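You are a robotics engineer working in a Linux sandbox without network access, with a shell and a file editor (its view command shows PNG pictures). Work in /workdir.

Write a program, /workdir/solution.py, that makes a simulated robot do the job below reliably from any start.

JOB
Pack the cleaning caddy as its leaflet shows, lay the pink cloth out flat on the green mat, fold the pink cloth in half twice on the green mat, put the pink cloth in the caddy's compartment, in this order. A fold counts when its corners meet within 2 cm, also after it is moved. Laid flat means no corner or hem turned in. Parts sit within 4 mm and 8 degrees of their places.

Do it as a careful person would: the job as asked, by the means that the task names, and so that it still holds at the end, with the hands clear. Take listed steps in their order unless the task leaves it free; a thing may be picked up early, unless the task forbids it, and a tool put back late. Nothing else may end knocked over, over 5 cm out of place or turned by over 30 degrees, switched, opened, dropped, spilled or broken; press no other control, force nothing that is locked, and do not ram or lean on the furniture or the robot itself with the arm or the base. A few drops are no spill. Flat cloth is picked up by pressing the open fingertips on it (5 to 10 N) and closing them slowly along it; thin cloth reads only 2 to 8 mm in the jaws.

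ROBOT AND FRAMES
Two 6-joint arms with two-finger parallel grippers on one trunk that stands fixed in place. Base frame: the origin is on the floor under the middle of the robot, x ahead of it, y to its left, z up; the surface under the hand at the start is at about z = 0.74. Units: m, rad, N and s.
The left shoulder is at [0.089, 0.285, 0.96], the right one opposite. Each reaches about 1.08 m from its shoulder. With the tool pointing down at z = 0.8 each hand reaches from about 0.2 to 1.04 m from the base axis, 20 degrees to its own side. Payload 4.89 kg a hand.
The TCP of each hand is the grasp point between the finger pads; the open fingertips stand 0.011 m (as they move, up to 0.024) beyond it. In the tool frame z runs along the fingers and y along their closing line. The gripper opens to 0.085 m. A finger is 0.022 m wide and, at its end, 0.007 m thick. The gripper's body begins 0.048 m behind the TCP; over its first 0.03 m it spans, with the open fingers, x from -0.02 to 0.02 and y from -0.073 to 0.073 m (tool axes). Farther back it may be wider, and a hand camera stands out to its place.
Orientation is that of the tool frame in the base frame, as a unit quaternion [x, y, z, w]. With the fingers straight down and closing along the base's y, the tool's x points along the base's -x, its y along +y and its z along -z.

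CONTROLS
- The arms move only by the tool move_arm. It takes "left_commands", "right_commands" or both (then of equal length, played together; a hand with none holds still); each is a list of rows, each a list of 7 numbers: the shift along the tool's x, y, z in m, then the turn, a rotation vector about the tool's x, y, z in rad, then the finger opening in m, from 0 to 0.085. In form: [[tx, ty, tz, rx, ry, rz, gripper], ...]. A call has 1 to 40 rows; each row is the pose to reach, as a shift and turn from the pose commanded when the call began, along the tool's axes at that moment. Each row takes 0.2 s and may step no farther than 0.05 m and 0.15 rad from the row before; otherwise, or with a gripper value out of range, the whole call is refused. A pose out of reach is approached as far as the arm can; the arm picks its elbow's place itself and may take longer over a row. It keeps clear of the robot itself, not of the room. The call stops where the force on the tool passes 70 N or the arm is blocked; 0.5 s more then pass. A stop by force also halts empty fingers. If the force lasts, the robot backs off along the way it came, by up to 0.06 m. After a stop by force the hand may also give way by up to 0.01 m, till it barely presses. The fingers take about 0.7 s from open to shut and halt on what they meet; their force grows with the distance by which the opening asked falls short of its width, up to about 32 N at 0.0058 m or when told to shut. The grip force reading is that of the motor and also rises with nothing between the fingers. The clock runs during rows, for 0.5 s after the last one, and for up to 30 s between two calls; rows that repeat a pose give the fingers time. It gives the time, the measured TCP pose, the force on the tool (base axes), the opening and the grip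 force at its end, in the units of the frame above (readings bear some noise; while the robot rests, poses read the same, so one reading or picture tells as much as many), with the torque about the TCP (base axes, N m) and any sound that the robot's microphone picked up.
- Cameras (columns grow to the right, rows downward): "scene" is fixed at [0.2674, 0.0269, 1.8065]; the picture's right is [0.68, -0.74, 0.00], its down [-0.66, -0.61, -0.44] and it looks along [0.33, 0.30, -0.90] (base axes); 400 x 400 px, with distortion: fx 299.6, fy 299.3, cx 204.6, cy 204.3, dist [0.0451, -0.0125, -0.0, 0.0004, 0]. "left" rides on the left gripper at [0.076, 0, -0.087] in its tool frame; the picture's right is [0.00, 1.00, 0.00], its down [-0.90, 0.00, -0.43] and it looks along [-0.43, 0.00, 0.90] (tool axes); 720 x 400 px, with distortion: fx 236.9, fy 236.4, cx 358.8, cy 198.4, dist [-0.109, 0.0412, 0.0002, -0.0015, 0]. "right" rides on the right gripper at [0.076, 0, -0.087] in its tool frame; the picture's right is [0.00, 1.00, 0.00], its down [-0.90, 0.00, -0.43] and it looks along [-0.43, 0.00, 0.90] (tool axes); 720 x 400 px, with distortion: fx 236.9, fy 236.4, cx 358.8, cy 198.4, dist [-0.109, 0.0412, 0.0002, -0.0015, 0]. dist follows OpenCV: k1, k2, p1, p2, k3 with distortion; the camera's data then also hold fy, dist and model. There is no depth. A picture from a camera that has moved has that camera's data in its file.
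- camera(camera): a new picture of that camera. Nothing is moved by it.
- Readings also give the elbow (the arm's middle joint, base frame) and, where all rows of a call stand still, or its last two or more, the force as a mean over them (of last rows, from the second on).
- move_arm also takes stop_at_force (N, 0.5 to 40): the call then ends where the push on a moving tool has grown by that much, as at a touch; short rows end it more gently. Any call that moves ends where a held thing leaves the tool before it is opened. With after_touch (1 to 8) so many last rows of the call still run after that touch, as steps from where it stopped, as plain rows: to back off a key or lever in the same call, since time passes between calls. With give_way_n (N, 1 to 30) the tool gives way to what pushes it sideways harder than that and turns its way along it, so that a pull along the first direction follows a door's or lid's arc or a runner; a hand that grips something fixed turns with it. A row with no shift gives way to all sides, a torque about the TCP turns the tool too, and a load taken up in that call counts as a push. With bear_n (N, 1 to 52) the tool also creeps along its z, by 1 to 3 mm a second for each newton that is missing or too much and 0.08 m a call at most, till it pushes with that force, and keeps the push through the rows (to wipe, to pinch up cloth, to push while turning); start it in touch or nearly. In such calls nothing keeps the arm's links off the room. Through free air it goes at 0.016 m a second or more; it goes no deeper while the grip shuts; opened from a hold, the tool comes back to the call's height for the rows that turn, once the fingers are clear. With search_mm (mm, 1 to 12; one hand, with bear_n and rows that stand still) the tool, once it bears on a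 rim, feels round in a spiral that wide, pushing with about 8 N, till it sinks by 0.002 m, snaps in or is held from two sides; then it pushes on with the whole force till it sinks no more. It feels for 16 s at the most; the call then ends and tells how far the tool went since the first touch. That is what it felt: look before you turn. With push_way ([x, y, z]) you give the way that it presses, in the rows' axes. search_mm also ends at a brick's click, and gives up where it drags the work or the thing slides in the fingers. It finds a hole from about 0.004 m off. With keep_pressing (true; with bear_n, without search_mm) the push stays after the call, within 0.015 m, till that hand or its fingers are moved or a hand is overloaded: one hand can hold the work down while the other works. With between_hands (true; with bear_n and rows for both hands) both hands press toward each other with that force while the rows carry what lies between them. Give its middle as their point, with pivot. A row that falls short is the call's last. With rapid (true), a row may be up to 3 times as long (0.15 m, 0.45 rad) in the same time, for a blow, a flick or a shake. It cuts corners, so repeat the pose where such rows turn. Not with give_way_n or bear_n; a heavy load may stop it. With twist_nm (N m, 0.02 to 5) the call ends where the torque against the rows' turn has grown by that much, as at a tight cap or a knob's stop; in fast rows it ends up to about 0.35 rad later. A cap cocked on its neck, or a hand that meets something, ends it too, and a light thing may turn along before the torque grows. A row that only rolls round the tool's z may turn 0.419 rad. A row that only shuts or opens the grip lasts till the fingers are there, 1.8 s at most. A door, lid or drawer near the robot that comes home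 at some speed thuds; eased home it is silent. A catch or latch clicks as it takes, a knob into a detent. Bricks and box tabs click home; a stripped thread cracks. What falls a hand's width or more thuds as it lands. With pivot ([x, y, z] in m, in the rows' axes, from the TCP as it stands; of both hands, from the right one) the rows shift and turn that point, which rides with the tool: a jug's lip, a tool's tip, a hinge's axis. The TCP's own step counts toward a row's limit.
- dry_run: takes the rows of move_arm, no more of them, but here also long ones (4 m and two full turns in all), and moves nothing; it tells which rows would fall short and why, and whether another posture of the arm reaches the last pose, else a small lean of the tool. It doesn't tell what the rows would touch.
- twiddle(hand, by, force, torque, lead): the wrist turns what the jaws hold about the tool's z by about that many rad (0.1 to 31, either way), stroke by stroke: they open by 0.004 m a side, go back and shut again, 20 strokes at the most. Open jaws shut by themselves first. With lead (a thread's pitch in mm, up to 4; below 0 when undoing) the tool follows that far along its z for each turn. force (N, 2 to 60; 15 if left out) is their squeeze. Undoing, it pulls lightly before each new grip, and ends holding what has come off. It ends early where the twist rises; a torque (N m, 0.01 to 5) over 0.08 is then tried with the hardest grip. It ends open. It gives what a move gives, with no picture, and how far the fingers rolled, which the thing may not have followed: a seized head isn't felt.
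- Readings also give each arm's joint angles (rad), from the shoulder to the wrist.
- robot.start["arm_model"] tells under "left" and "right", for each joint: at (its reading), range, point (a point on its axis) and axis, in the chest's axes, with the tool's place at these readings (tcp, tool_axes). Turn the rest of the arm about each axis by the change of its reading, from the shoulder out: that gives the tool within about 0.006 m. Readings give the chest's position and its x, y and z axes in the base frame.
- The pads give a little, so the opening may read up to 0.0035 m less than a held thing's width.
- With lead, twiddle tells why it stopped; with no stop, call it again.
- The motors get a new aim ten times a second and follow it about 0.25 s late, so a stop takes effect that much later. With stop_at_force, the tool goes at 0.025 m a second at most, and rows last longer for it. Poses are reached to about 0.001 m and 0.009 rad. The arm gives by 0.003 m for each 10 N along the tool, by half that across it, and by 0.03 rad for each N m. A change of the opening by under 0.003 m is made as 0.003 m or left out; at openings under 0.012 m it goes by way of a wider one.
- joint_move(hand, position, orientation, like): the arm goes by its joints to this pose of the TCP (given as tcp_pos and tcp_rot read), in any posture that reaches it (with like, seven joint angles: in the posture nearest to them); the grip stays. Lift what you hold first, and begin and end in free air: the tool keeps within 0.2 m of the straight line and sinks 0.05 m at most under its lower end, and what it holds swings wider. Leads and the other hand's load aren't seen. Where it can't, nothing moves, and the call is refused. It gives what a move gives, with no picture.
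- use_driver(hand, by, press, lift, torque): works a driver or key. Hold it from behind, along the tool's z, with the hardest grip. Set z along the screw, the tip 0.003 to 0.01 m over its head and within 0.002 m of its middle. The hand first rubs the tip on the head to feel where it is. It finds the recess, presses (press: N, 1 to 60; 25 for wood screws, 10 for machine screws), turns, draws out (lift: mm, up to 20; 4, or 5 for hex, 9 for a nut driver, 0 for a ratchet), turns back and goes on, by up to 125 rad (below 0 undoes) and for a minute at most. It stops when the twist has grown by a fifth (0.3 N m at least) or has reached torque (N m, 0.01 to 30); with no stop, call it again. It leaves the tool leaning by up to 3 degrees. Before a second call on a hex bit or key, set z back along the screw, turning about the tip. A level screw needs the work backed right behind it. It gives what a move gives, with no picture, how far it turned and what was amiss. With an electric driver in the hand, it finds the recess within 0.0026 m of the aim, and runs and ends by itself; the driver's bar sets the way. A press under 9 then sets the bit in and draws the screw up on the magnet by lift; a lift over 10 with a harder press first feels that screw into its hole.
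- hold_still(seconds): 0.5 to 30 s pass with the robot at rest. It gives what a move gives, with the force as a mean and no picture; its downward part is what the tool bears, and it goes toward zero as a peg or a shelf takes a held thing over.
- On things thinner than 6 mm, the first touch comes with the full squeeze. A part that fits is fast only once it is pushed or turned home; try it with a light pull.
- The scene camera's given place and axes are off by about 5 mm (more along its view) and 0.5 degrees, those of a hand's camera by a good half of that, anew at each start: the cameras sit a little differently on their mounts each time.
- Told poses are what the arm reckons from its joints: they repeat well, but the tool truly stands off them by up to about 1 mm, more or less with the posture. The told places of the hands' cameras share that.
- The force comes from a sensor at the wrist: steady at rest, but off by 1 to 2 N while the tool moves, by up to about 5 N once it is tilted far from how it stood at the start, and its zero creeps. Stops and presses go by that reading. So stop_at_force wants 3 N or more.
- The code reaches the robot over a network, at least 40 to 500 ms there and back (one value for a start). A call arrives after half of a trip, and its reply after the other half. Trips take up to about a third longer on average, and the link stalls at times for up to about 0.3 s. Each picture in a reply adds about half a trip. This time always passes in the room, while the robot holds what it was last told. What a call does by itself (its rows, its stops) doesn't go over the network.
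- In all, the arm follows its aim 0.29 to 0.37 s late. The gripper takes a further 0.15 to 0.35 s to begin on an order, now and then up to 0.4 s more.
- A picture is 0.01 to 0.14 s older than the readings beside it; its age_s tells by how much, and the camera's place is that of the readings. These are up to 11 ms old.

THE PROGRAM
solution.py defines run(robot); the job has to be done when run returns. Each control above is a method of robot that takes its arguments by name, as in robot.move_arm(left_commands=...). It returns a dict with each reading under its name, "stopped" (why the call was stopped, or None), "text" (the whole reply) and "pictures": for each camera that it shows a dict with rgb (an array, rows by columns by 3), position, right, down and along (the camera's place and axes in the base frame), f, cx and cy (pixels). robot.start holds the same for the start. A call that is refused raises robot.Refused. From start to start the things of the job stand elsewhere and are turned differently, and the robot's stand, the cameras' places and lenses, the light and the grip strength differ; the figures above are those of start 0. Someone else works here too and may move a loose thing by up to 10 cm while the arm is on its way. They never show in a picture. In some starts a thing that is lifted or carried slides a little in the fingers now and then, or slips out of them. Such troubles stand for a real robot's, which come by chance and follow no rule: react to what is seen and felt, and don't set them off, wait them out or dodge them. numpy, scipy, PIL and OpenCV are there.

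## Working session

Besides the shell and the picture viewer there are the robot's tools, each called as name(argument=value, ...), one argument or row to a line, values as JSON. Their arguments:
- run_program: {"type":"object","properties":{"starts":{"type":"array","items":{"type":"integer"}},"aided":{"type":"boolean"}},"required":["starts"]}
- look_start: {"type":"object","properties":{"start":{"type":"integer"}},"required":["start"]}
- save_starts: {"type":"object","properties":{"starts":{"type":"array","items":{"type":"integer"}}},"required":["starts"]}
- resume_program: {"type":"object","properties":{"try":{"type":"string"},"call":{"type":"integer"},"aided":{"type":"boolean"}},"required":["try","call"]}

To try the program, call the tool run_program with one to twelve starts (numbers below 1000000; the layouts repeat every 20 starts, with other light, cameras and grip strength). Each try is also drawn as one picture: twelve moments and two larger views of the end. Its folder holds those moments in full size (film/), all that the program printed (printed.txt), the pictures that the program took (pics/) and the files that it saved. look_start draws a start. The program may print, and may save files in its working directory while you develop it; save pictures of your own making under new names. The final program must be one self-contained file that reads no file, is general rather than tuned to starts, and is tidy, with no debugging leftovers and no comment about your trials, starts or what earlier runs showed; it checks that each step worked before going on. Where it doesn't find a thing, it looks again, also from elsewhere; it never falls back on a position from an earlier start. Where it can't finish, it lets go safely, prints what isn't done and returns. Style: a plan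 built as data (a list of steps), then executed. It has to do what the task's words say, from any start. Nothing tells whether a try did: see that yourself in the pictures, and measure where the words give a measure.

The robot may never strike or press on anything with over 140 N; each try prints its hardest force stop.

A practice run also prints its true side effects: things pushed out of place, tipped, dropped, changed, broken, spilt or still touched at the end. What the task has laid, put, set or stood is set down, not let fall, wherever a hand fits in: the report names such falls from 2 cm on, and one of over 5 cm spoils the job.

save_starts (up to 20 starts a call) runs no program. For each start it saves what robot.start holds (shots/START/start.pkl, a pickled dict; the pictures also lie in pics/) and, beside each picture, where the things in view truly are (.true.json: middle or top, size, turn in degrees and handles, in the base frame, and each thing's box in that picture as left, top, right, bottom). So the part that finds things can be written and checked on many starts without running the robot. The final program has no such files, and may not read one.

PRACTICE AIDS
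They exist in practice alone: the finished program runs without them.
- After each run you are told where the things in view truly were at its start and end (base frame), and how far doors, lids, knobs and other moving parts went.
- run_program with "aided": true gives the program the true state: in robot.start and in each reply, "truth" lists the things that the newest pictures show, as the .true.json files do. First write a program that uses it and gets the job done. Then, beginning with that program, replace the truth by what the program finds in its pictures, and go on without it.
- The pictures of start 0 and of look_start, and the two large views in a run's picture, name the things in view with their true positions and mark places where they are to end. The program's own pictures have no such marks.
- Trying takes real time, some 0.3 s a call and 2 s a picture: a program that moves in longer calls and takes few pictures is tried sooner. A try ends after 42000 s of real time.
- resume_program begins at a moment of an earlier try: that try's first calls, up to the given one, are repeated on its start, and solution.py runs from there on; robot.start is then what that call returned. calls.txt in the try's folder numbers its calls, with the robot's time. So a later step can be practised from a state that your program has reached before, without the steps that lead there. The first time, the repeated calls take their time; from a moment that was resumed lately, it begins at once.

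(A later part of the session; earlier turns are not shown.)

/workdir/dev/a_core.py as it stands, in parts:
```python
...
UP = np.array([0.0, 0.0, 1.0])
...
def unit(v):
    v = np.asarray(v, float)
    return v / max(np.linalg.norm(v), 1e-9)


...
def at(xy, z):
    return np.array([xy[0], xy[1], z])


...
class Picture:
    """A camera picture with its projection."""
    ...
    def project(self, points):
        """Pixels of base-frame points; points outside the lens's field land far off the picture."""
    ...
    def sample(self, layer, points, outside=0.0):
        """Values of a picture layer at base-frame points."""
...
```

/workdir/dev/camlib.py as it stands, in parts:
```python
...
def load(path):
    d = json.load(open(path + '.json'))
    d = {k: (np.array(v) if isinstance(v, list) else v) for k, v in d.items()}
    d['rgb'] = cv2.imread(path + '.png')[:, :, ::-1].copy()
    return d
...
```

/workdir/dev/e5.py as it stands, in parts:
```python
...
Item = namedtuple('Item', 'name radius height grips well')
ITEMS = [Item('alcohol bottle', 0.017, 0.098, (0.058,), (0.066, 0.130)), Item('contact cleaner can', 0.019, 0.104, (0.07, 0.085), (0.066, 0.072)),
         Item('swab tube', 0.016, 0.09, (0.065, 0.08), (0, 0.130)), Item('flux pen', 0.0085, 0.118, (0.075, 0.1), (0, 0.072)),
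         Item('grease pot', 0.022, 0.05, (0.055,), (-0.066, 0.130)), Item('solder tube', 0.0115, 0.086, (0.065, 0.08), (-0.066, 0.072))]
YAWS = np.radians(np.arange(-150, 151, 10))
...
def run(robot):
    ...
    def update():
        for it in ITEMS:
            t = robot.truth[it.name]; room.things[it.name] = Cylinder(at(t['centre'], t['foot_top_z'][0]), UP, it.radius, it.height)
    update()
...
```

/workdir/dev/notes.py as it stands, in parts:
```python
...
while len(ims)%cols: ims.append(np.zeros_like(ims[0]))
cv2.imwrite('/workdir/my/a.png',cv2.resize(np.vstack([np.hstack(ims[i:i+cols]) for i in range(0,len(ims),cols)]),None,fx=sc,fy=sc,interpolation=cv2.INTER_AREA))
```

```bash
cd /workdir && cat > dev/off.py <<'EOF'
import sys,pickle,glob
def use(*names):
    g=sys._getframe(1).f_globals
    for n in names: exec(compile(open(f'/workdir/dev/{n}.py').read(),n,'exec'),g)
def notes(pat='runs/01[78]_start*'):
    for d in sorted(glob.glob('/workdir/'+pat)):
        N=pickle.load(open(d+'/notes.pkl','rb'))
        if len(N)>3: yield d.split('/')[-1],N
EOF
cat > dev/t5.py <<'EOF'
from off import *
use('a_core')
names=['alcohol bottle','contact cleaner can','swab tube','flux pen','grease pot','solder tube']
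crops=[]
for d,N in notes():
    P=Picture(N[1][1]); rgb=P.rgb.reshape(-1,3).astype(float)
    g=(rgb[:,1]-rgb[:,0])/(rgb.sum(1)+25)>0.06
    m=np.median(rgb[g],0); print(d,m,(m/m[1]).round(2), 'blur',cv2.Laplacian(P.rgb[...,1],cv2.CV_32F).std().round(1))
    if d in('018_start12','018_start9'):
      for n in names:
        best=None
        for tag,pic,T,*_ in N:
            if n not in T or T[n]['foot_top_z'][0]>0.741: continue
            P=Picture(pic); c=np.array(T[n]['centre']); v=c-P.position; px=P.project(c)
            if not(60<px[0]<660 and 30<px[1]<200): continue
            sc=np.hypot(*v[:2])/np.linalg.norm(v)**2
            if best is None or sc>best[0]: best=(sc,P,c,v)
        _,P,c,v=best; u=unit(np.cross(v,UP)); 
        a,z=np.meshgrid(np.arange(-0.03,0.03,0.00025),np.arange(0.87,0.73,-0.00025))
        pts=at(c,0)+a[...,None]*u+z[...,None]*UP
        im=P.sample(P.rgb,pts)[:,:,::-1].copy()
        for k in range(0,13): cv2.line(im,(0,520-k*40),(12,520-k*40),(0,255,255),1)
        cv2.putText(im,'%.0f'%np.degrees(np.arctan2(-v[2],np.hypot(*v[:2]))),(20,20),0,0.6,(0,255,255),2)
        crops.append(im)
cv2.imwrite('/workdir/my/a.png',cv2.resize(np.vstack([np.hstack(crops[:6]),np.hstack(crops[6:])]),None,fx=0.8,fy=0.8))
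EOF
cd dev && python t5.py
```

```text
017_start0 [ 97. 132. 118.] [0.73 1.   0.89] blur 17.6
017_start3 [ 88. 120.  98.] [0.73 1.   0.82] blur 14.6
018_start1 [ 85. 114.  96.] [0.75 1.   0.84] blur 10.5
018_start12 [ 98. 134. 118.] [0.73 1.   0.88] blur 15.2
018_start13 [112. 151. 137.] [0.74 1.   0.91] blur 17.5
018_start2 [112. 155. 139.] [0.72 1.   0.9 ] blur 19.2
018_start6 [122. 153. 127.] [0.8  1.   0.83] blur 9.9
018_start7 [117. 152. 130.] [0.77 1.   0.86] blur 14.1
018_start9 [120. 155. 132.] [0.77 1.   0.85] blur 12.6
```

View /workdir/my/a.png

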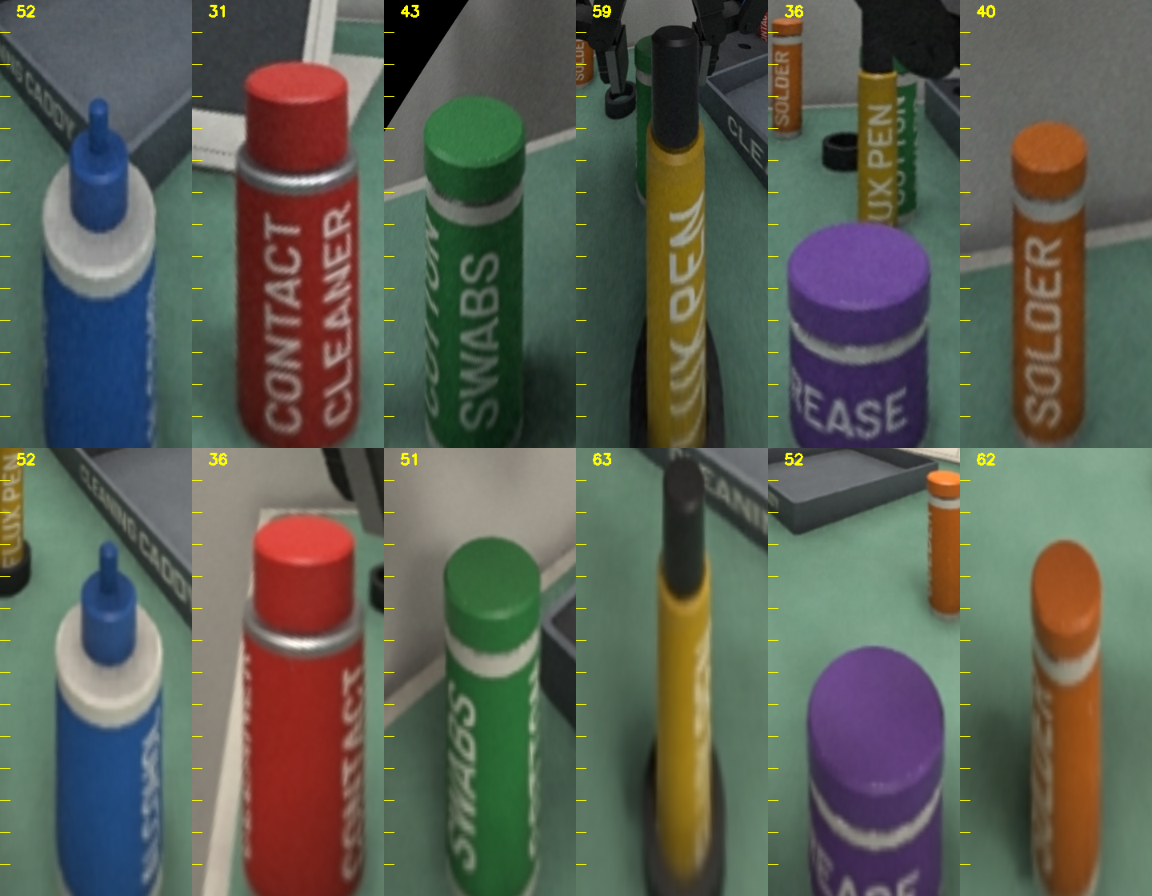

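```bash
cd /workdir; ls; ls dev; wc -l dev/*.py; cat dev/a_core.py
```

```text
dev
my
pics
runs
shots
solution.py
start0
a_core.py
b_room.py
base.py
camlib.py
e1.py
e2.py
e3.py
e4.py
e5.py
e_common.py
mont.py
notes.py
off.py
snaps.py
t1.py
t2.py
t3.py
t4.py
t5.py
truth.py
z_debug.py
  288 dev/a_core.py
   95 dev/b_room.py
   62 dev/base.py
   22 dev/camlib.py
   24 dev/e1.py
   90 dev/e2.py
   25 dev/e3.py
   21 dev/e4.py
   95 dev/e5.py
   72 dev/e_common.py
   14 dev/mont.py
    9 dev/notes.py
    8 dev/off.py
    9 dev/snaps.py
   11 dev/t1.py
   15 dev/t2.py
   17 dev/t3.py
   17 dev/t4.py
   25 dev/t5.py
    7 dev/truth.py
   42 dev/z_debug.py
  968 total
import cv2
import numpy as np
from scipy import ndimage
from scipy.optimize import least_squares
from scipy.spatial.transform import Rotation as Rot

MAT_Z = 0.74
OPEN = 0.085
HANDS = ('left', 'right')
SIDE = {'left': 1.0, 'right': -1.0}
OTHER = {'left': 'right', 'right': 'left'}
UP = np.array([0.0, 0.0, 1.0])


class Trouble(Exception):
    """A step did not work out."""


# ---------------------------------------------------------------- geometry

def unit(v):
    v = np.asarray(v, float)
    return v / max(np.linalg.norm(v), 1e-9)


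def heading(angle):
    return np.array([np.cos(angle), np.sin(angle)])


def angle_of(v):
    return float(np.arctan2(v[1], v[0]))


def wrap(angle):
    return (angle + np.pi) % (2 * np.pi) - np.pi


def cross2(a, b):
    return a[..., 0] * b[..., 1] - a[..., 1] * b[..., 0]


def at(xy, z):
    return np.array([xy[0], xy[1], z])


def down(yaw=0.0, pitch=0.0):
    """Fingers down, the camera on the side opposite to `yaw`; `pitch` swings the fingers toward `yaw`."""
    return Rot.from_euler('z', yaw) * Rot.from_euler('y', -pitch) * Rot.from_quat([0, 1, 0, 0])


def yaw_of(turn):
    across = turn.apply([0, 1, 0])
    return float(np.arctan2(-across[0], across[1]))


def split_turn(start, end):
    """A turn as a swing about the vertical, which never passes the wrist's end stop, and a tipping of the tool."""
    yaws = yaw_of(start), yaw_of(end)
    tilts = [Rot.from_euler('z', -yaw) * turn for yaw, turn in zip(yaws, (start, end))]
    return yaws[0], tilts[0], yaws[1] - yaws[0], (tilts[0].inv() * tilts[1]).as_rotvec()


def tip_reach(opening):
    """How far the fingertips stand beyond the TCP."""
    return float(np.interp(opening, [0.0, 0.02, 0.04, 0.06, OPEN], [0.0243, 0.024, 0.0225, 0.019, 0.011]))


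# ---------------------------------------------------------------- pictures

class Picture:
    """A camera picture with its projection."""

    def __init__(self, data):
        self.rgb = np.asarray(data['rgb'])
        self.position = np.array(data['position'], float)
        self.axes = Rot.from_matrix(np.array([data['right'], data['down'], data['along']], float).T).as_matrix()
        self.focal = np.array([data['f'], data.get('fy', data['f'])], float)
        self.centre = np.array([data['cx'], data['cy']], float)
        self.dist = np.array(data.get('dist', np.zeros(5)), float)

    def project(self, points):
        """Pixels of base-frame points; points outside the lens's field land far off the picture."""
        q = (np.asarray(points, float) - self.position) @ self.axes
        depth = np.maximum(q[..., 2], 1e-6)
        x, y = np.clip(q[..., 0] / depth, -4, 4), np.clip(q[..., 1] / depth, -4, 4)
        k1, k2, p1, p2, k3 = self.dist
        r2 = x * x + y * y
        gain = np.maximum(1 + r2 * (k1 + r2 * (k2 + r2 * k3)), 0.5)
        return np.stack([x * gain + 2 * p1 * x * y + p2 * (r2 + 2 * x * x),
                         y * gain + p1 * (r2 + 2 * y * y) + 2 * p2 * x * y], -1) * self.focal + self.centre

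    def rays(self, pixels):
        lens = np.array([[self.focal[0], 0, self.centre[0]], [0, self.focal[1], self.centre[1]], [0, 0, 1]])
        flat = cv2.undistortPointsIter(np.asarray(pixels, float).reshape(-1, 1, 2), lens, self.dist, None, None,
                                       (cv2.TERM_CRITERIA_COUNT, 30, 0)).reshape(-1, 2)
        return np.c_[flat, np.ones(len(flat))] @ self.axes.T

    def on_level(self, pixels, z):
        """Where the pixels' rays meet the level plane at height z."""
        rays = self.rays(pixels)
        return (self.position + rays * (z - self.position[2]) / np.minimum(rays[:, 2:], -1e-3))[:, :2]

    def sample(self, layer, points, outside=0.0):
        """Values of a picture layer at base-frame points."""
        pixels = self.project(points).astype(np.float32)
        shape = pixels.shape[:-1]
        pixels = pixels.reshape(shape[0], -1, 2)
        values = cv2.remap(layer, pixels[..., 0], pixels[..., 1], cv2.INTER_LINEAR, borderValue=(outside,) * 3)
        return values.reshape(shape + layer.shape[2:])


class Grid:
    """A level raster of the bench: rows run along x, columns along y."""

    def __init__(self, middle, half, cell):
        self.cell = cell
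        self.low = np.asarray(middle, float)[:2] - half
        counts = np.ceil(2 * np.broadcast_to(half, 2) / cell).astype(int) + 1
        self.xy = self.low + cell * np.stack(np.meshgrid(*map(np.arange, counts), indexing='ij'), -1)

    def points(self, z):
        return np.dstack([self.xy, np.full(self.xy.shape[:2], z)])

    def outline(self, mask):
        """The outline of the mask's largest patch, counter-clockwise, in metres."""
        contours, _ = cv2.findContours(mask.astype(np.uint8), cv2.RETR_EXTERNAL, cv2.CHAIN_APPROX_NONE)
        line = self.low + self.cell * max(contours, key=cv2.contourArea)[:, 0, ::-1]
        return line if cross2(line, np.roll(line, -1, 0)).sum() > 0 else line[::-1]

    def value(self, layer, xy):
        index = np.moveaxis((np.asarray(xy) - self.low) / self.cell, -1, 0)
        return ndimage.map_coordinates(np.asarray(layer, np.float32), index.reshape(2, -1), order=1).reshape(index.shape[1:])


# ---------------------------------------------------------------- arms

class Arm:
    """Kinematics of one arm, for many poses at once."""

    def __init__(self, model, chest, chest_axes):
        to_base = np.array(chest_axes, float).T
        self.moving = [i for i, axis in enumerate(model['axis']) if np.any(axis)]
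        self.zero = np.array(model['at'])[self.moving]
        self.limits = np.array(model['range'])[self.moving]
        self.points = np.array(model['point'])[self.moving] @ to_base.T + chest
        self.axes = np.array([unit(model['axis'][i]) for i in self.moving]) @ to_base.T
        self.tcp = to_base @ model['tcp'] + chest
        self.tool = Rot.from_matrix(to_base @ np.array(model['tool_axes']).T).as_matrix()

    def forward(self, angles):
        """Joint points, joint axes, TCP and tool axes for each row of joint angles."""
        turn, shift = np.tile(np.eye(3), (len(angles), 1, 1)), np.zeros((len(angles), 3))
        points, axes = [], []
        for point, axis, change in zip(self.points, self.axes, (angles - self.zero).T):
            points.append(turn @ point + shift)
            axes.append(turn @ axis)
            turn = turn @ Rot.from_rotvec(change[:, None] * axis).as_matrix()
            shift = points[-1] - turn @ point
        return np.stack(points, 1), np.stack(axes, 1), turn @ self.tcp + shift, turn @ self.tool

    def solve(self, positions, turns):
        """Joint angles for TCP poses in the working posture, and whether each is reached with room to spare."""
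        positions = np.atleast_2d(positions)
        turns = np.broadcast_to(turns.as_matrix(), (len(positions), 3, 3))
        angles = np.tile(self.zero, (len(positions), 1))
        for _ in range(30):
            points, axes, tcp, tool = self.forward(angles)
            miss = np.c_[positions - tcp, 0.3 * Rot.from_matrix(turns @ tool.transpose(0, 2, 1)).as_rotvec()]
            lever = np.dstack([np.cross(axes, tcp[:, None] - points), 0.3 * axes])
            step = np.linalg.solve(lever @ lever.transpose(0, 2, 1) + 1e-4 * np.eye(6), lever @ miss[..., None])[..., 0]
            angles = angles + step / np.maximum(1, np.abs(step).max(1, keepdims=True) / 0.35)
        angles[:, 5] = wrap(angles[:, 5])
        spare = np.array([0.1, 0.1, 0.25, 0.1, 0.1, 0.12])
        inside = ((angles > self.limits[:, 0] + spare) & (angles < self.limits[:, 1] - spare)).all(1)
        return angles, inside & (np.linalg.norm(miss, axis=1) < 5e-4) & (np.sin(angles[:, 4]) > 0.3)

    def reaches(self, position, turn):
        return bool(self.solve(position, turn)[1].all())

    def link_balls(self, angles):
        """Balls (centres, radii) that cover the elbow, the forearm and the wrist."""
        points = self.forward(angles)[0]
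        spans = [(2, 3, (0, 0.25, 0.5, 0.75), 0.055), (3, 4, (-0.16, 0.2, 0.6, 1.0), 0.046), (4, 5, (0.5, 1.0), 0.046)]
        centres = [points[:, a] + t * (points[:, b] - points[:, a]) for a, b, shares, _ in spans for t in shares]
        return np.stack(centres, 1), np.array([radius for _, _, shares, radius in spans for _ in shares])


def hand_balls(opening):
    """Balls (tool-frame centres, radii) that cover the gripper and its camera."""
    half, tip = opening / 2, tip_reach(opening)
    balls = [(0, 0, z, 0.04) for z in (-0.11, -0.14, -0.17, -0.2, -0.24)]
    balls += [(0, 0, -0.07, 0.026), (0.081, 0, -0.097, 0.019), (0.055, 0, -0.11, 0.01)]
    balls += [(-0.043, 0, z, 0.019) for z in (-0.092, -0.112)]
    for s in (-1, 1):
        elbow = np.array([half + 0.019, tip - 0.051])
        shoulder = np.array([np.interp(opening, [0, 0.04, OPEN], [0.055, 0.063, 0.061]), tip - 0.097])
        balls += [(x, s * (half + 0.0055), tip - z, 0.007) for x in (-0.006, 0.006) for z in (0.007, 0.018, 0.03)]
        balls += [(x, s * y, z, 0.011) for x in (-0.006, 0.006) for y, z in np.linspace(elbow, shoulder, 4)]
        balls += [(0, s * 0.022, -0.075, 0.023), (0, s * (half / 2 + 0.012), tip - 0.06, 0.018)]
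    balls = np.array(balls)
    return balls[:, :3], balls[:, 3]


class Rig:
    """The robot, moved by base-frame poses."""

    def __init__(self, robot):
        self.robot = robot
        self.reading = robot.start
        self.grip = {hand: OPEN for hand in HANDS}
        chest = np.array(self.reading['chest position'], float)
        self.arms = {hand: Arm(self.reading['arm_model'][hand], chest, self.reading['chest axes']) for hand in HANDS}
        self.mount = {hand: (Rot.identity(), np.zeros(3)) for hand in HANDS}

    def position(self, hand):
        return np.array(self.reading[hand + '_tcp_pos'], float)

    def turn(self, hand):
        return Rot.from_quat(self.reading[hand + '_tcp_rot'])

    def width(self, hand):
        return self.reading[hand + '_grip_width']

    def force(self, hand):
        return np.array(self.reading[hand + '_contact_force'], float)

    def look(self, camera):
        picture = Picture(self.robot.camera(camera=camera)['pictures'][camera])
        if camera in self.mount:
            remount(picture, *self.mount[camera])
        return picture

    def send(self, rows, **options):
        """Plays tool-frame rows ({hand: rows}) and tells why they stopped, if they did."""
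        commands = {hand + '_commands': np.asarray(rows[hand], float).tolist() for hand in rows}
        self.reading = self.robot.move_arm(**commands, **options)
        for hand in rows:
            self.grip[hand] = float(rows[hand][-1][6])
        return self.reading['stopped']

    def trace(self, ways, step=0.045, spin=0.14):
        """Cuts way points ({hand: [(position, turn, opening), ...]}) into short steps, in time with each other.

        A turn or opening of None stays as it is. Each list begins with the hand's present pose.
        """
        poses = {hand: [(self.position(hand), self.turn(hand), self.grip[hand])] for hand in ways}
        for stage in zip(*ways.values()):
            legs, count = {}, 1
            for hand, (position, turn, opening) in zip(ways, stage):
                p, r, g = poses[hand][-1]
                yaw, tilt, swing, tip = split_turn(r, r if turn is None else turn)
                legs[hand] = (p, np.asarray(position, float) - p, yaw, tilt, swing, tip, g if opening is None else opening)
                count = max(count, np.linalg.norm(legs[hand][1]) / step, (abs(swing) + np.linalg.norm(tip)) / spin)
            for hand, (p, shift, yaw, tilt, swing, tip, opening) in legs.items():
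                poses[hand] += [(p + t * shift, Rot.from_euler('z', yaw + t * swing) * tilt * Rot.from_rotvec(t * tip), opening)
                                for t in np.linspace(0, 1, int(np.ceil(count)) + 1)[1:]]
        return poses

    def follow(self, ways, step=0.045, spin=0.14, rest=0, **options):
        """Leads the hands together through their way points. Returns the reason of a stop, or None."""
        poses = {hand: way + way[-1:] * rest for hand, way in self.trace(ways, step, spin).items()}
        first, total = 1, len(next(iter(poses.values())))
        while first < total:
            rows = {}
            for hand, way in poses.items():
                origin, back = way[first - 1][0], way[first - 1][1].inv()
                rows[hand] = np.array([[*back.apply(p - origin), *(back * r).as_rotvec(), g] for p, r, g in way[first:first + 40]])
            turned = np.max([np.linalg.norm(block[:, 3:6], axis=1) for block in rows.values()], axis=0)
            count = int(np.argmax(turned > 2.6)) or len(turned)
            stopped = self.send({hand: block[:count] for hand, block in rows.items()}, **options)
            if stopped:
                return stopped
            first += count
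        return None

    def go(self, hand, position, turn=None, opening=None, **options):
        return self.follow({hand: [(position, turn, opening)]}, **options)

    def fingers(self, hands, openings, **options):
        """Works the fingers through these openings, one a row, while the tools stand."""
        return self.send({hand: [[0, 0, 0, 0, 0, 0, opening] for opening in openings] for hand in hands}, **options)


def remount(picture, turn, shift):
    """Corrects a picture's pose by a small turn and shift in the camera's own axes."""
    picture.position = picture.position + picture.axes @ shift
    picture.axes = picture.axes @ turn.as_matrix()
```

```bash
cd /workdir; cat dev/b_room.py dev/z_debug.py dev/e5.py dev/off.py
```

```text
# ---------------------------------------------------------------- the room

class Cylinder:
    """A round thing: the middle of its foot, its axis, radius and length."""

    def __init__(self, foot, axis, radius, length):
        self.foot, self.axis, self.radius, self.length = np.asarray(foot, float), unit(axis), radius, length

    def distance(self, points):
        along = (points - self.foot) @ self.axis
        radial = np.linalg.norm(points - self.foot - along[..., None] * self.axis, axis=-1) - self.radius
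        axial = np.abs(along - self.length / 2) - self.length / 2
        return np.hypot(np.maximum(radial, 0), np.maximum(axial, 0)) + np.minimum(np.maximum(radial, axial), 0)


class Caddy:
    """The caddy's place: its own x runs from the front to the back, its y toward the wells."""

    HALF = np.array([0.103, 0.165])
    RIM_Z, FOAM_Z, FLOOR_Z = MAT_Z + 0.03, MAT_Z + 0.03, MAT_Z + 0.005
    COMPARTMENT, COMPARTMENT_HALF = np.array([0.0, -0.062]), 0.099

    def __init__(self, middle, yaw):
        self.middle, self.yaw = np.asarray(middle, float), yaw

    def place(self, own):
        own = np.asarray(own, float)
        return self.middle + own[..., :1] * heading(self.yaw) + own[..., 1:2] * heading(self.yaw + np.pi / 2)

    def own(self, xy):
        return (xy[..., :2] - self.middle) @ np.array([heading(self.yaw), heading(self.yaw + np.pi / 2)]).T

    def distance(self, points):
        outside = np.concatenate([np.abs(self.own(points)) - self.HALF, points[..., 2:] - self.RIM_Z], -1)
        return np.linalg.norm(np.maximum(outside, 0), axis=-1) + np.minimum(outside.max(-1), 0)


class Room:
    """What the arms have to keep clear of."""

    def __init__(self, wall_y, boards_x):
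        self.wall_y, self.boards_x = wall_y, boards_x
        self.things = {}

    def clearance(self, centres, radii, skip=()):
        """The least gap between the balls of each pose and the room."""
        x, y, z = np.moveaxis(centres, -1, 0)
        gaps = [self.wall_y - 0.012 - y, z - MAT_Z + 0.004,
                np.maximum(0.95 * (self.boards_x - x) + 0.3 * (z - MAT_Z), z - MAT_Z - 0.28)]
        gaps += [thing.distance(centres) for name, thing in self.things.items() if name not in skip]
        return (np.min(gaps, axis=0) - radii).min(-1)


def body_balls(rig, hand, positions, turns, opening, load=None):
    """The balls of the hand, its load and its arm at these poses, and whether each pose is reached."""
    angles, reached = rig.arms[hand].solve(positions, turns)
    own, radii = hand_balls(opening)
    if load is not None:
        own, radii = np.r_[own, load[0]], np.r_[radii, load[1]]
    centres = np.atleast_2d(positions)[:, None] + own @ np.swapaxes(turns.as_matrix(), -1, -2)
    links, link_radii = rig.arms[hand].link_balls(angles)
    return np.concatenate([centres, links], 1), np.r_[radii, link_radii + 0.015], reached


def room_for(rig, room, hand, positions, turns, opening, load=None, skip=()):
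    """The clearance at each of these poses; a pose out of reach has none."""
    centres, radii, reached = body_balls(rig, hand, positions, turns, opening, load)
    return np.where(reached, room.clearance(centres, radii, skip), -1.0)


def travel(rig, room, hand, position, turn, opening=None, load=None, skip=()):
    """Takes the hand to a pose by the simplest clear way: straight, higher up, or farther from the wall."""
    here, position = rig.position(hand), np.asarray(position, float)
    width = rig.grip[hand] if opening is None else max(opening, rig.grip[hand])
    options = []
    for rise, aside in [(r, a) for a in (0, 0.08, 0.16, 0.25) for r in (0, 0.04, 0.09, 0.15)]:
        level, limit = max(here[2], position[2]) + rise, max(here[1], position[1]) - aside
        way = [(at(here, level), None), ((here[0], min(here[1], limit), level), None),
               ((position[0], min(position[1], limit), level), turn), (at(position, level), turn), (position, turn)]
        way = [(p, r, opening) for i, (p, r) in enumerate(way)
               if i == 2 or np.linalg.norm(np.subtract(p, way[i - 1][0] if i else here)) > 1e-3]
        poses = rig.trace({hand: way}, step=0.02)[hand]
        gaps = room_for(rig, room, hand, np.array([p for p, _, _ in poses]), Rot.concatenate([r for _, r, _ in poses]),
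                        width, load, skip)
        options.append((gaps[1:].min() - min(0.012, gaps[0] - 0.002, gaps[-1] - 0.002), way))
        if options[-1][0] >= 0:
            break
    margin, way = max(options, key=lambda option: option[0])
    if margin < -0.008:
        raise Trouble('no clear way for the %s hand' % hand)
    stopped = rig.follow({hand: way})
    if stopped:
        raise Trouble(stopped)

# ---------------------------------------------------------------- debugging aids
import time, pickle
MODEL = {'left': {'at': [-0.21502, -0.09809, 0.0, 1.86785, 1.77238, 1.56957, -0.21433], 'range': [[-2.96706, 2.96706], [-1.65806, 1.95477], [0.0, 0.0], [0.03491, 2.86234], [-1.15192, 4.76475], [-2.96706, 2.96706], [-3.05433, 3.05433]], 'point': [[0.06, 0.42, 0.0], [0.0894, 0.2852, 0.0], [0.0894, 0.2852, 0.0], [0.0208, 0.4043, 0.423], [0.3962, 0.4863, 0.3455], [0.4233, 0.3622, 0.3455], [0.5213, 0.3835, 0.2458]], 'axis': [[0.0, 0.0, -1.0], [-0.2133, 0.977, 0.0], [0.0, 0.0, 0.0], [-0.2133, 0.977, 0.0], [0.2133, -0.977, 0.0], [0.977, 0.2133, 0.0029], [-0.003, 0.0006, 1.0]], 'slides': [False, False, False, False, False, False, False], 'tcp': [0.5218, 0.3834, 0.1038], 'tool_axes': [[-1.0, -0.0007, -0.003], [-0.0007, 1.0, -0.0006], [0.003, -0.0006, -1.0]]}, 'right': {'at': [0.47578, 0.366, 0.0, 1.45491, 1.82143, 1.57097, 0.47543], 'range': [[-2.96706, 2.96706], [-1.65806, 1.95477], [0.0, 0.0], [0.03491, 2.86234], [-1.15192, 4.76475], [-2.96706, 2.96706], [-3.05433, 3.05433]], 'point': [[0.06, -0.42, 0.0], [-0.0032, -0.2973, 0.0], [-0.0032, -0.2973, 0.0], [0.192, -0.3441, 0.3968], [0.5296, -0.1702, 0.2998], [0.4715, -0.0573, 0.2998], [0.5604, -0.0115, 0.1998]], 'axis': [[0.0, 0.0, 1.0], [-0.458, 0.8889, 0.0], [0.0, 0.0, 0.0], [-0.458, 0.8889, 0.0], [0.458, -0.8889, 0.0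], [-0.8889, -0.458, -0.0005], [0.0005, 0.0, -1.0]], 'slides': [False, False, False, False, False, False, False], 'tcp': [0.5605, -0.0115, 0.0578], 'tool_axes': [[-1.0, -0.0003, -0.0005], [-0.0003, 1.0, 0.0], [0.0005, 0.0, -1.0]]}}
_LOG = open('log.txt', 'w', buffering=1)
def log(*a): print(*a, file=_LOG)
class Spy:
    def __init__(s, robot):
        s._r = robot; s.start = robot.start; s.Refused = robot.Refused; s.truth = {t['name']: t for t in robot.start.get('truth') or []}; s.n = 0; s.clock = 0
        s.resumed = 'arm_model' not in s.start
        if 'left_tcp_pos' not in s.start: s.start = s.hold_still(seconds=0.5)
        s.start = dict(s.start); s.start.setdefault('arm_model', MODEL)
    def __getattr__(s, name):
        f = getattr(s._r, name)
        def call(**kw):
            t = time.time(); r = f(**kw); s.n += 1
            for x in r.get('truth') or []: s.truth[x['name']] = x
            if 'clock' in r:
                s.clock = r['clock']
                hs = [h for h in HANDS if h + '_commands' in kw or kw.get('hand') == h] or HANDS
                log('#%d t=%.1f' % (s.n, r['clock']), *['%s%s F%s w%.4f' % (h[0], r[h + '_tcp_pos'], r[h + '_contact_force'], r[h + '_grip_width']) for h in hs],
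                      *['%s=%s' % (k, v) for k, v in kw.items() if 'commands' not in k and k != 'push_way'], ('STOP ' + r['stopped'][:150]) if r['stopped'] else '', *[l for l in r['text'].split('\n') if 'sound' in l or 'heard' in l or 'felt' in l], '(%.0fs)' % (time.time() - t))
            elif name == 'camera':
                c = [x for x in r.get('truth') or [] if x['name'] == 'pink cloth']
                log('#%d pic %s' % (s.n, kw['camera']), *(['cloth', c[0]['own_corners'], 'open', c[0]['lies_open'], 'top', c[0]['top_z']] if c and SHOW_CLOTH[0] else []))
            return r
        return call
SHOW_CLOTH = [True]
SHOT = [0]
def snap(rig, picture, middle, marks=(), text=''):
    g = Grid(middle, 0.25, 0.001)
    im = picture.sample(picture.rgb, g.points(MAT_Z + 0.002))[:, :, ::-1].copy()
    px = lambda p: tuple(int(round(v)) for v in ((np.asarray(p)[:2] - g.low) / g.cell)[::-1])
    c = getattr(rig.robot, 'truth', {}).get('pink cloth')
    for i, p in enumerate(c['own_corners'] if c else []):
        q = picture.on_level(picture.project(p), MAT_Z)[0]
        cv2.circle(im, px(q), 4, [(255, 0, 0), (0, 255, 255), (255, 255, 0), (0, 0, 0)][i], 1)
    for p in marks: cv2.drawMarker(im, px(p), (255, 255, 255), cv2.MARKER_CROSS, 9)
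    im = im[::-1, ::-1].copy()
    cv2.putText(im, '%d %s' % (getattr(rig.robot, 'n', 0), text), (4, 18), 0, 0.55, (0, 255, 255), 2)
    SHOT[0] += 1
    cv2.imwrite('snap_%02d.jpg' % SHOT[0], im)
from collections import namedtuple
Item = namedtuple('Item', 'name radius height grips well')
ITEMS = [Item('alcohol bottle', 0.017, 0.098, (0.058,), (0.066, 0.130)), Item('contact cleaner can', 0.019, 0.104, (0.07, 0.085), (0.066, 0.072)),
         Item('swab tube', 0.016, 0.09, (0.065, 0.08), (0, 0.130)), Item('flux pen', 0.0085, 0.118, (0.075, 0.1), (0, 0.072)),
         Item('grease pot', 0.022, 0.05, (0.055,), (-0.066, 0.130)), Item('solder tube', 0.0115, 0.086, (0.065, 0.08), (-0.066, 0.072))]
YAWS = np.radians(np.arange(-150, 151, 10))
def choose_grasp(rig, room, item, foot, seat):
    opening = 2 * item.radius + 0.014
    best = None
    for grip in item.grips:
        for pitch in (0, -0.2, -0.35, -0.5, -0.65, -0.8, 0.2, 0.35, 0.5):
            turns = Rot.concatenate([down(yaw, pitch) for yaw in YAWS])
            hold = grip * UP - turns.apply(UP) * (tip_reach(2 * item.radius) - 0.02)
            gaps = []
            for base, width in ((foot, opening), (seat, 2 * item.radius + 0.008)):
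                low = room_for(rig, room, 'left', base + hold, turns, width, skip=[item.name])
                high = room_for(rig, room, 'left', base + hold + 0.14 * UP, turns, width)
                gaps.append(np.minimum(np.minimum(low, high), 0.012))
            score = np.minimum(gaps[0][:, None], gaps[1]) + 0.3 * (gaps[0][:, None] + gaps[1]) - 0.0006 * np.abs(YAWS[:, None] - YAWS) - 0.003 * abs(pitch) - 0.0001 * np.abs(YAWS)
            i, j = np.unravel_index(np.argmax(score), score.shape)
            if best is None or score[i, j] > best[0]:
                best = (score[i, j], grip, pitch, YAWS[i], YAWS[j], gaps[0][i], gaps[1][j], hold[i], hold[j])
    log(item.name, 'grip %.3f pitch %.2f yaws %.2f %.2f gaps %.4f %.4f' % best[1:7])
    return best[1:]
NOTES = []
def shoot(rig, tag):
    pic = rig.robot.camera(camera='left')
    NOTES.append((tag, pic['pictures']['left'], dict(rig.robot.truth), rig.position('left'), rig.turn('left').as_quat(), rig.width('left')))
    pickle.dump(NOTES, open('notes.pkl', 'wb'))
def run(robot):
    robot = Spy(robot); rig = Rig(robot); SHOW_CLOTH[0] = False
    rig.follow({'left': [((0.6, 0.32, 1.08), down(), OPEN)], 'right': [((0.45, -0.3, 1.05), down(), OPEN)]})
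    shoot(rig, 'survey')
    caddy = Caddy(robot.truth['cleaning caddy']['centre'][:2], 0.0)
    room = Room(caddy.middle[1] + 0.213, caddy.middle[0] + 0.125); room.things['caddy'] = caddy
    travel(rig, room, 'left', at(caddy.middle + [-0.07, -0.1], 1.03), down()); shoot(rig, 'survey2')
    def update():
        for it in ITEMS:
            t = robot.truth[it.name]; room.things[it.name] = Cylinder(at(t['centre'], t['foot_top_z'][0]), UP, it.radius, it.height)
    update()
    foam = caddy.place([0, 0.1])
    for d, z, yaw, pitch in [((0.0, -0.1), 0.9, 0, 0), ((-0.02, -0.08), 0.9, -1.57, -0.6), ((0, -0.06), 0.9, 1.57, 0.4), ((-0.08, -0.1), 0.92, -2.5, -0.2)]:
        try: travel(rig, room, 'left', at(foam + d, z), down(yaw, pitch)); shoot(rig, 'calib')
        except Trouble as e: log('calib', e)
    for it in ITEMS:
      try:
        update(); foot = room.things[it.name].foot; seat = at(caddy.place(it.well), Caddy.FLOOR_Z)
        t = time.process_time()
        grip, pitch, y0, y1, g0, g1, h0, h1 = choose_grasp(rig, room, it, foot, seat); log('plan time', time.process_time() - t)
        opening = 2 * it.radius + 0.014
        R0, R1 = down(y0, pitch), down(y1, pitch)
        back = -0.04 * R0.apply([1, 0, 0]) * [1, 1, 0]
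        travel(rig, room, 'left', foot + h0 + (it.height - grip + 0.05) * UP, R0, OPEN); shoot(rig, 'hover ' + it.name)
        update()
        if np.linalg.norm(room.things[it.name].foot - foot) > 0.003:
            log('MOVED', foot, room.things[it.name].foot); foot = room.things[it.name].foot
            grip, pitch, y0, y1, g0, g1, h0, h1 = choose_grasp(rig, room, it, foot, seat); R0, R1 = down(y0, pitch), down(y1, pitch)
            travel(rig, room, 'left', foot + h0 + (it.height - grip + 0.05) * UP, R0, OPEN); shoot(rig, 'hover ' + it.name)
        rig.fingers(['left'], [opening])
        rig.go('left', foot + h0, R0, step=0.025); shoot(rig, 'around ' + it.name)
        rig.fingers(['left'], [2 * it.radius - 0.007])
        tool = rig.turn('left').inv(); own_foot = tool.apply(foot - rig.position('left')); own_foot[1] = 0; own_axis = tool.apply(UP)
        load = (np.array([own_foot + own_axis * z for z in np.linspace(it.radius * 0.6, it.height - it.radius, 4)]), np.full(4, it.radius))
        del room.things[it.name]
        rig.go('left', rig.position('left') + 0.05 * UP, step=0.025); shoot(rig, 'lifted ' + it.name); log('   truth', robot.truth[it.name]['centre'], robot.truth[it.name]['tilt'], 'expected', (rig.position('left') + rig.turn('left').apply(own_foot + own_axis * it.height / 2)).round(4))
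        over = lambda z: at(seat, z) - R1.apply(own_foot)
        travel(rig, room, 'left', over(0.83) + 0.03 * unit(at(R1.apply([-1, 0, 0])[:2], 0)) * (pitch < 0), R1, load=load); shoot(rig, 'over ' + it.name); log('   carried', robot.truth[it.name]['centre'], robot.truth[it.name]['tilt'], 'expected', (rig.position('left') + rig.turn('left').apply(own_foot + own_axis * it.height / 2)).round(4))
        rig.go('left', over(0.82), R1)
        caddy.middle = np.array(robot.truth['cleaning caddy']['centre'][:2]); seat = at(caddy.place(it.well), Caddy.FLOOR_Z)
        rng = np.random.default_rng(int(robot.clock * 100)); err = rng.uniform(0.001, 0.003) * heading(rng.uniform(0, 7)); seat0 = seat.copy(); seat = seat + at(err, 0)
        for peck in range(5):
            rig.go('left', over(0.772), R1, step=0.02)
            if peck == 0: shoot(rig, 'near ' + it.name)
            f0, m0 = rig.force('left'), np.array(rig.reading['left_moment'])
            fo = rig.position('left') + rig.turn('left').apply(own_foot)
            stop = rig.go('left', over(0.744), R1, step=0.003, stop_at_force=5)
            z = (rig.position('left') + rig.turn('left').apply(own_foot))[2]
            log('   peck', peck, 'err', ((fo - seat0)[:2] * 1000).round(1), 'truth', robot.truth[it.name]['centre'], robot.truth[it.name]['tilt'], 'foot z %.4f' % z)
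            if z < 0.752: break
            f0, m0 = rig.force('left'), np.array(rig.reading['left_moment'])
            rig.go('left', rig.position('left') - 0.003 * UP, rest=2)
            f, m = rig.force('left') - f0, np.array(rig.reading['left_moment']) - m0
            arm = rig.turn('left').apply(own_foot); m = m - np.cross(arm, f)
            side = np.array([-m[1], m[0]]) / max(f[2], 1)
            z = (rig.position('left') + rig.turn('left').apply(own_foot))[2]
            log('      force', f.round(1), 'contact', (side * 1000).round(1), 'z %.4f' % z, 'caddy', robot.truth['cleaning caddy']['centre'])
            seat = seat - 0.0015 * at(unit(side), 0)
            rig.go('left', rig.position('left') + 0.008 * UP)
        seat = seat0
        rig.fingers(['left'], [2 * it.radius + 0.008])
        rig.go('left', rig.position('left') + (it.height - grip + 0.05) * UP, step=0.03); shoot(rig, 'done ' + it.name)
        log('   RESULT', it.name, (np.array(robot.truth[it.name]['centre'][:2]) - seat[:2]).round(4), robot.truth[it.name]['foot_top_z'], robot.truth[it.name]['tilt'], 'caddy', robot.truth['cleaning caddy']['centre'], robot.truth['cleaning caddy']['yaw'])
      except Trouble as e:
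        log('TROUBLE', it.name, e); rig.fingers(['left'], [2 * it.radius + 0.01])
    travel(rig, room, 'left', at(caddy.middle + [-0.07, -0.1], 1.03), down(), OPEN); shoot(rig, 'end')
import sys,pickle,glob
def use(*names):
    g=sys._getframe(1).f_globals
    for n in names: exec(compile(open(f'/workdir/dev/{n}.py').read(),n,'exec'),g)
def notes(pat='runs/01[78]_start*'):
    for d in sorted(glob.glob('/workdir/'+pat)):
        N=pickle.load(open(d+'/notes.pkl','rb'))
        if len(N)>3: yield d.split('/')[-1],N
```

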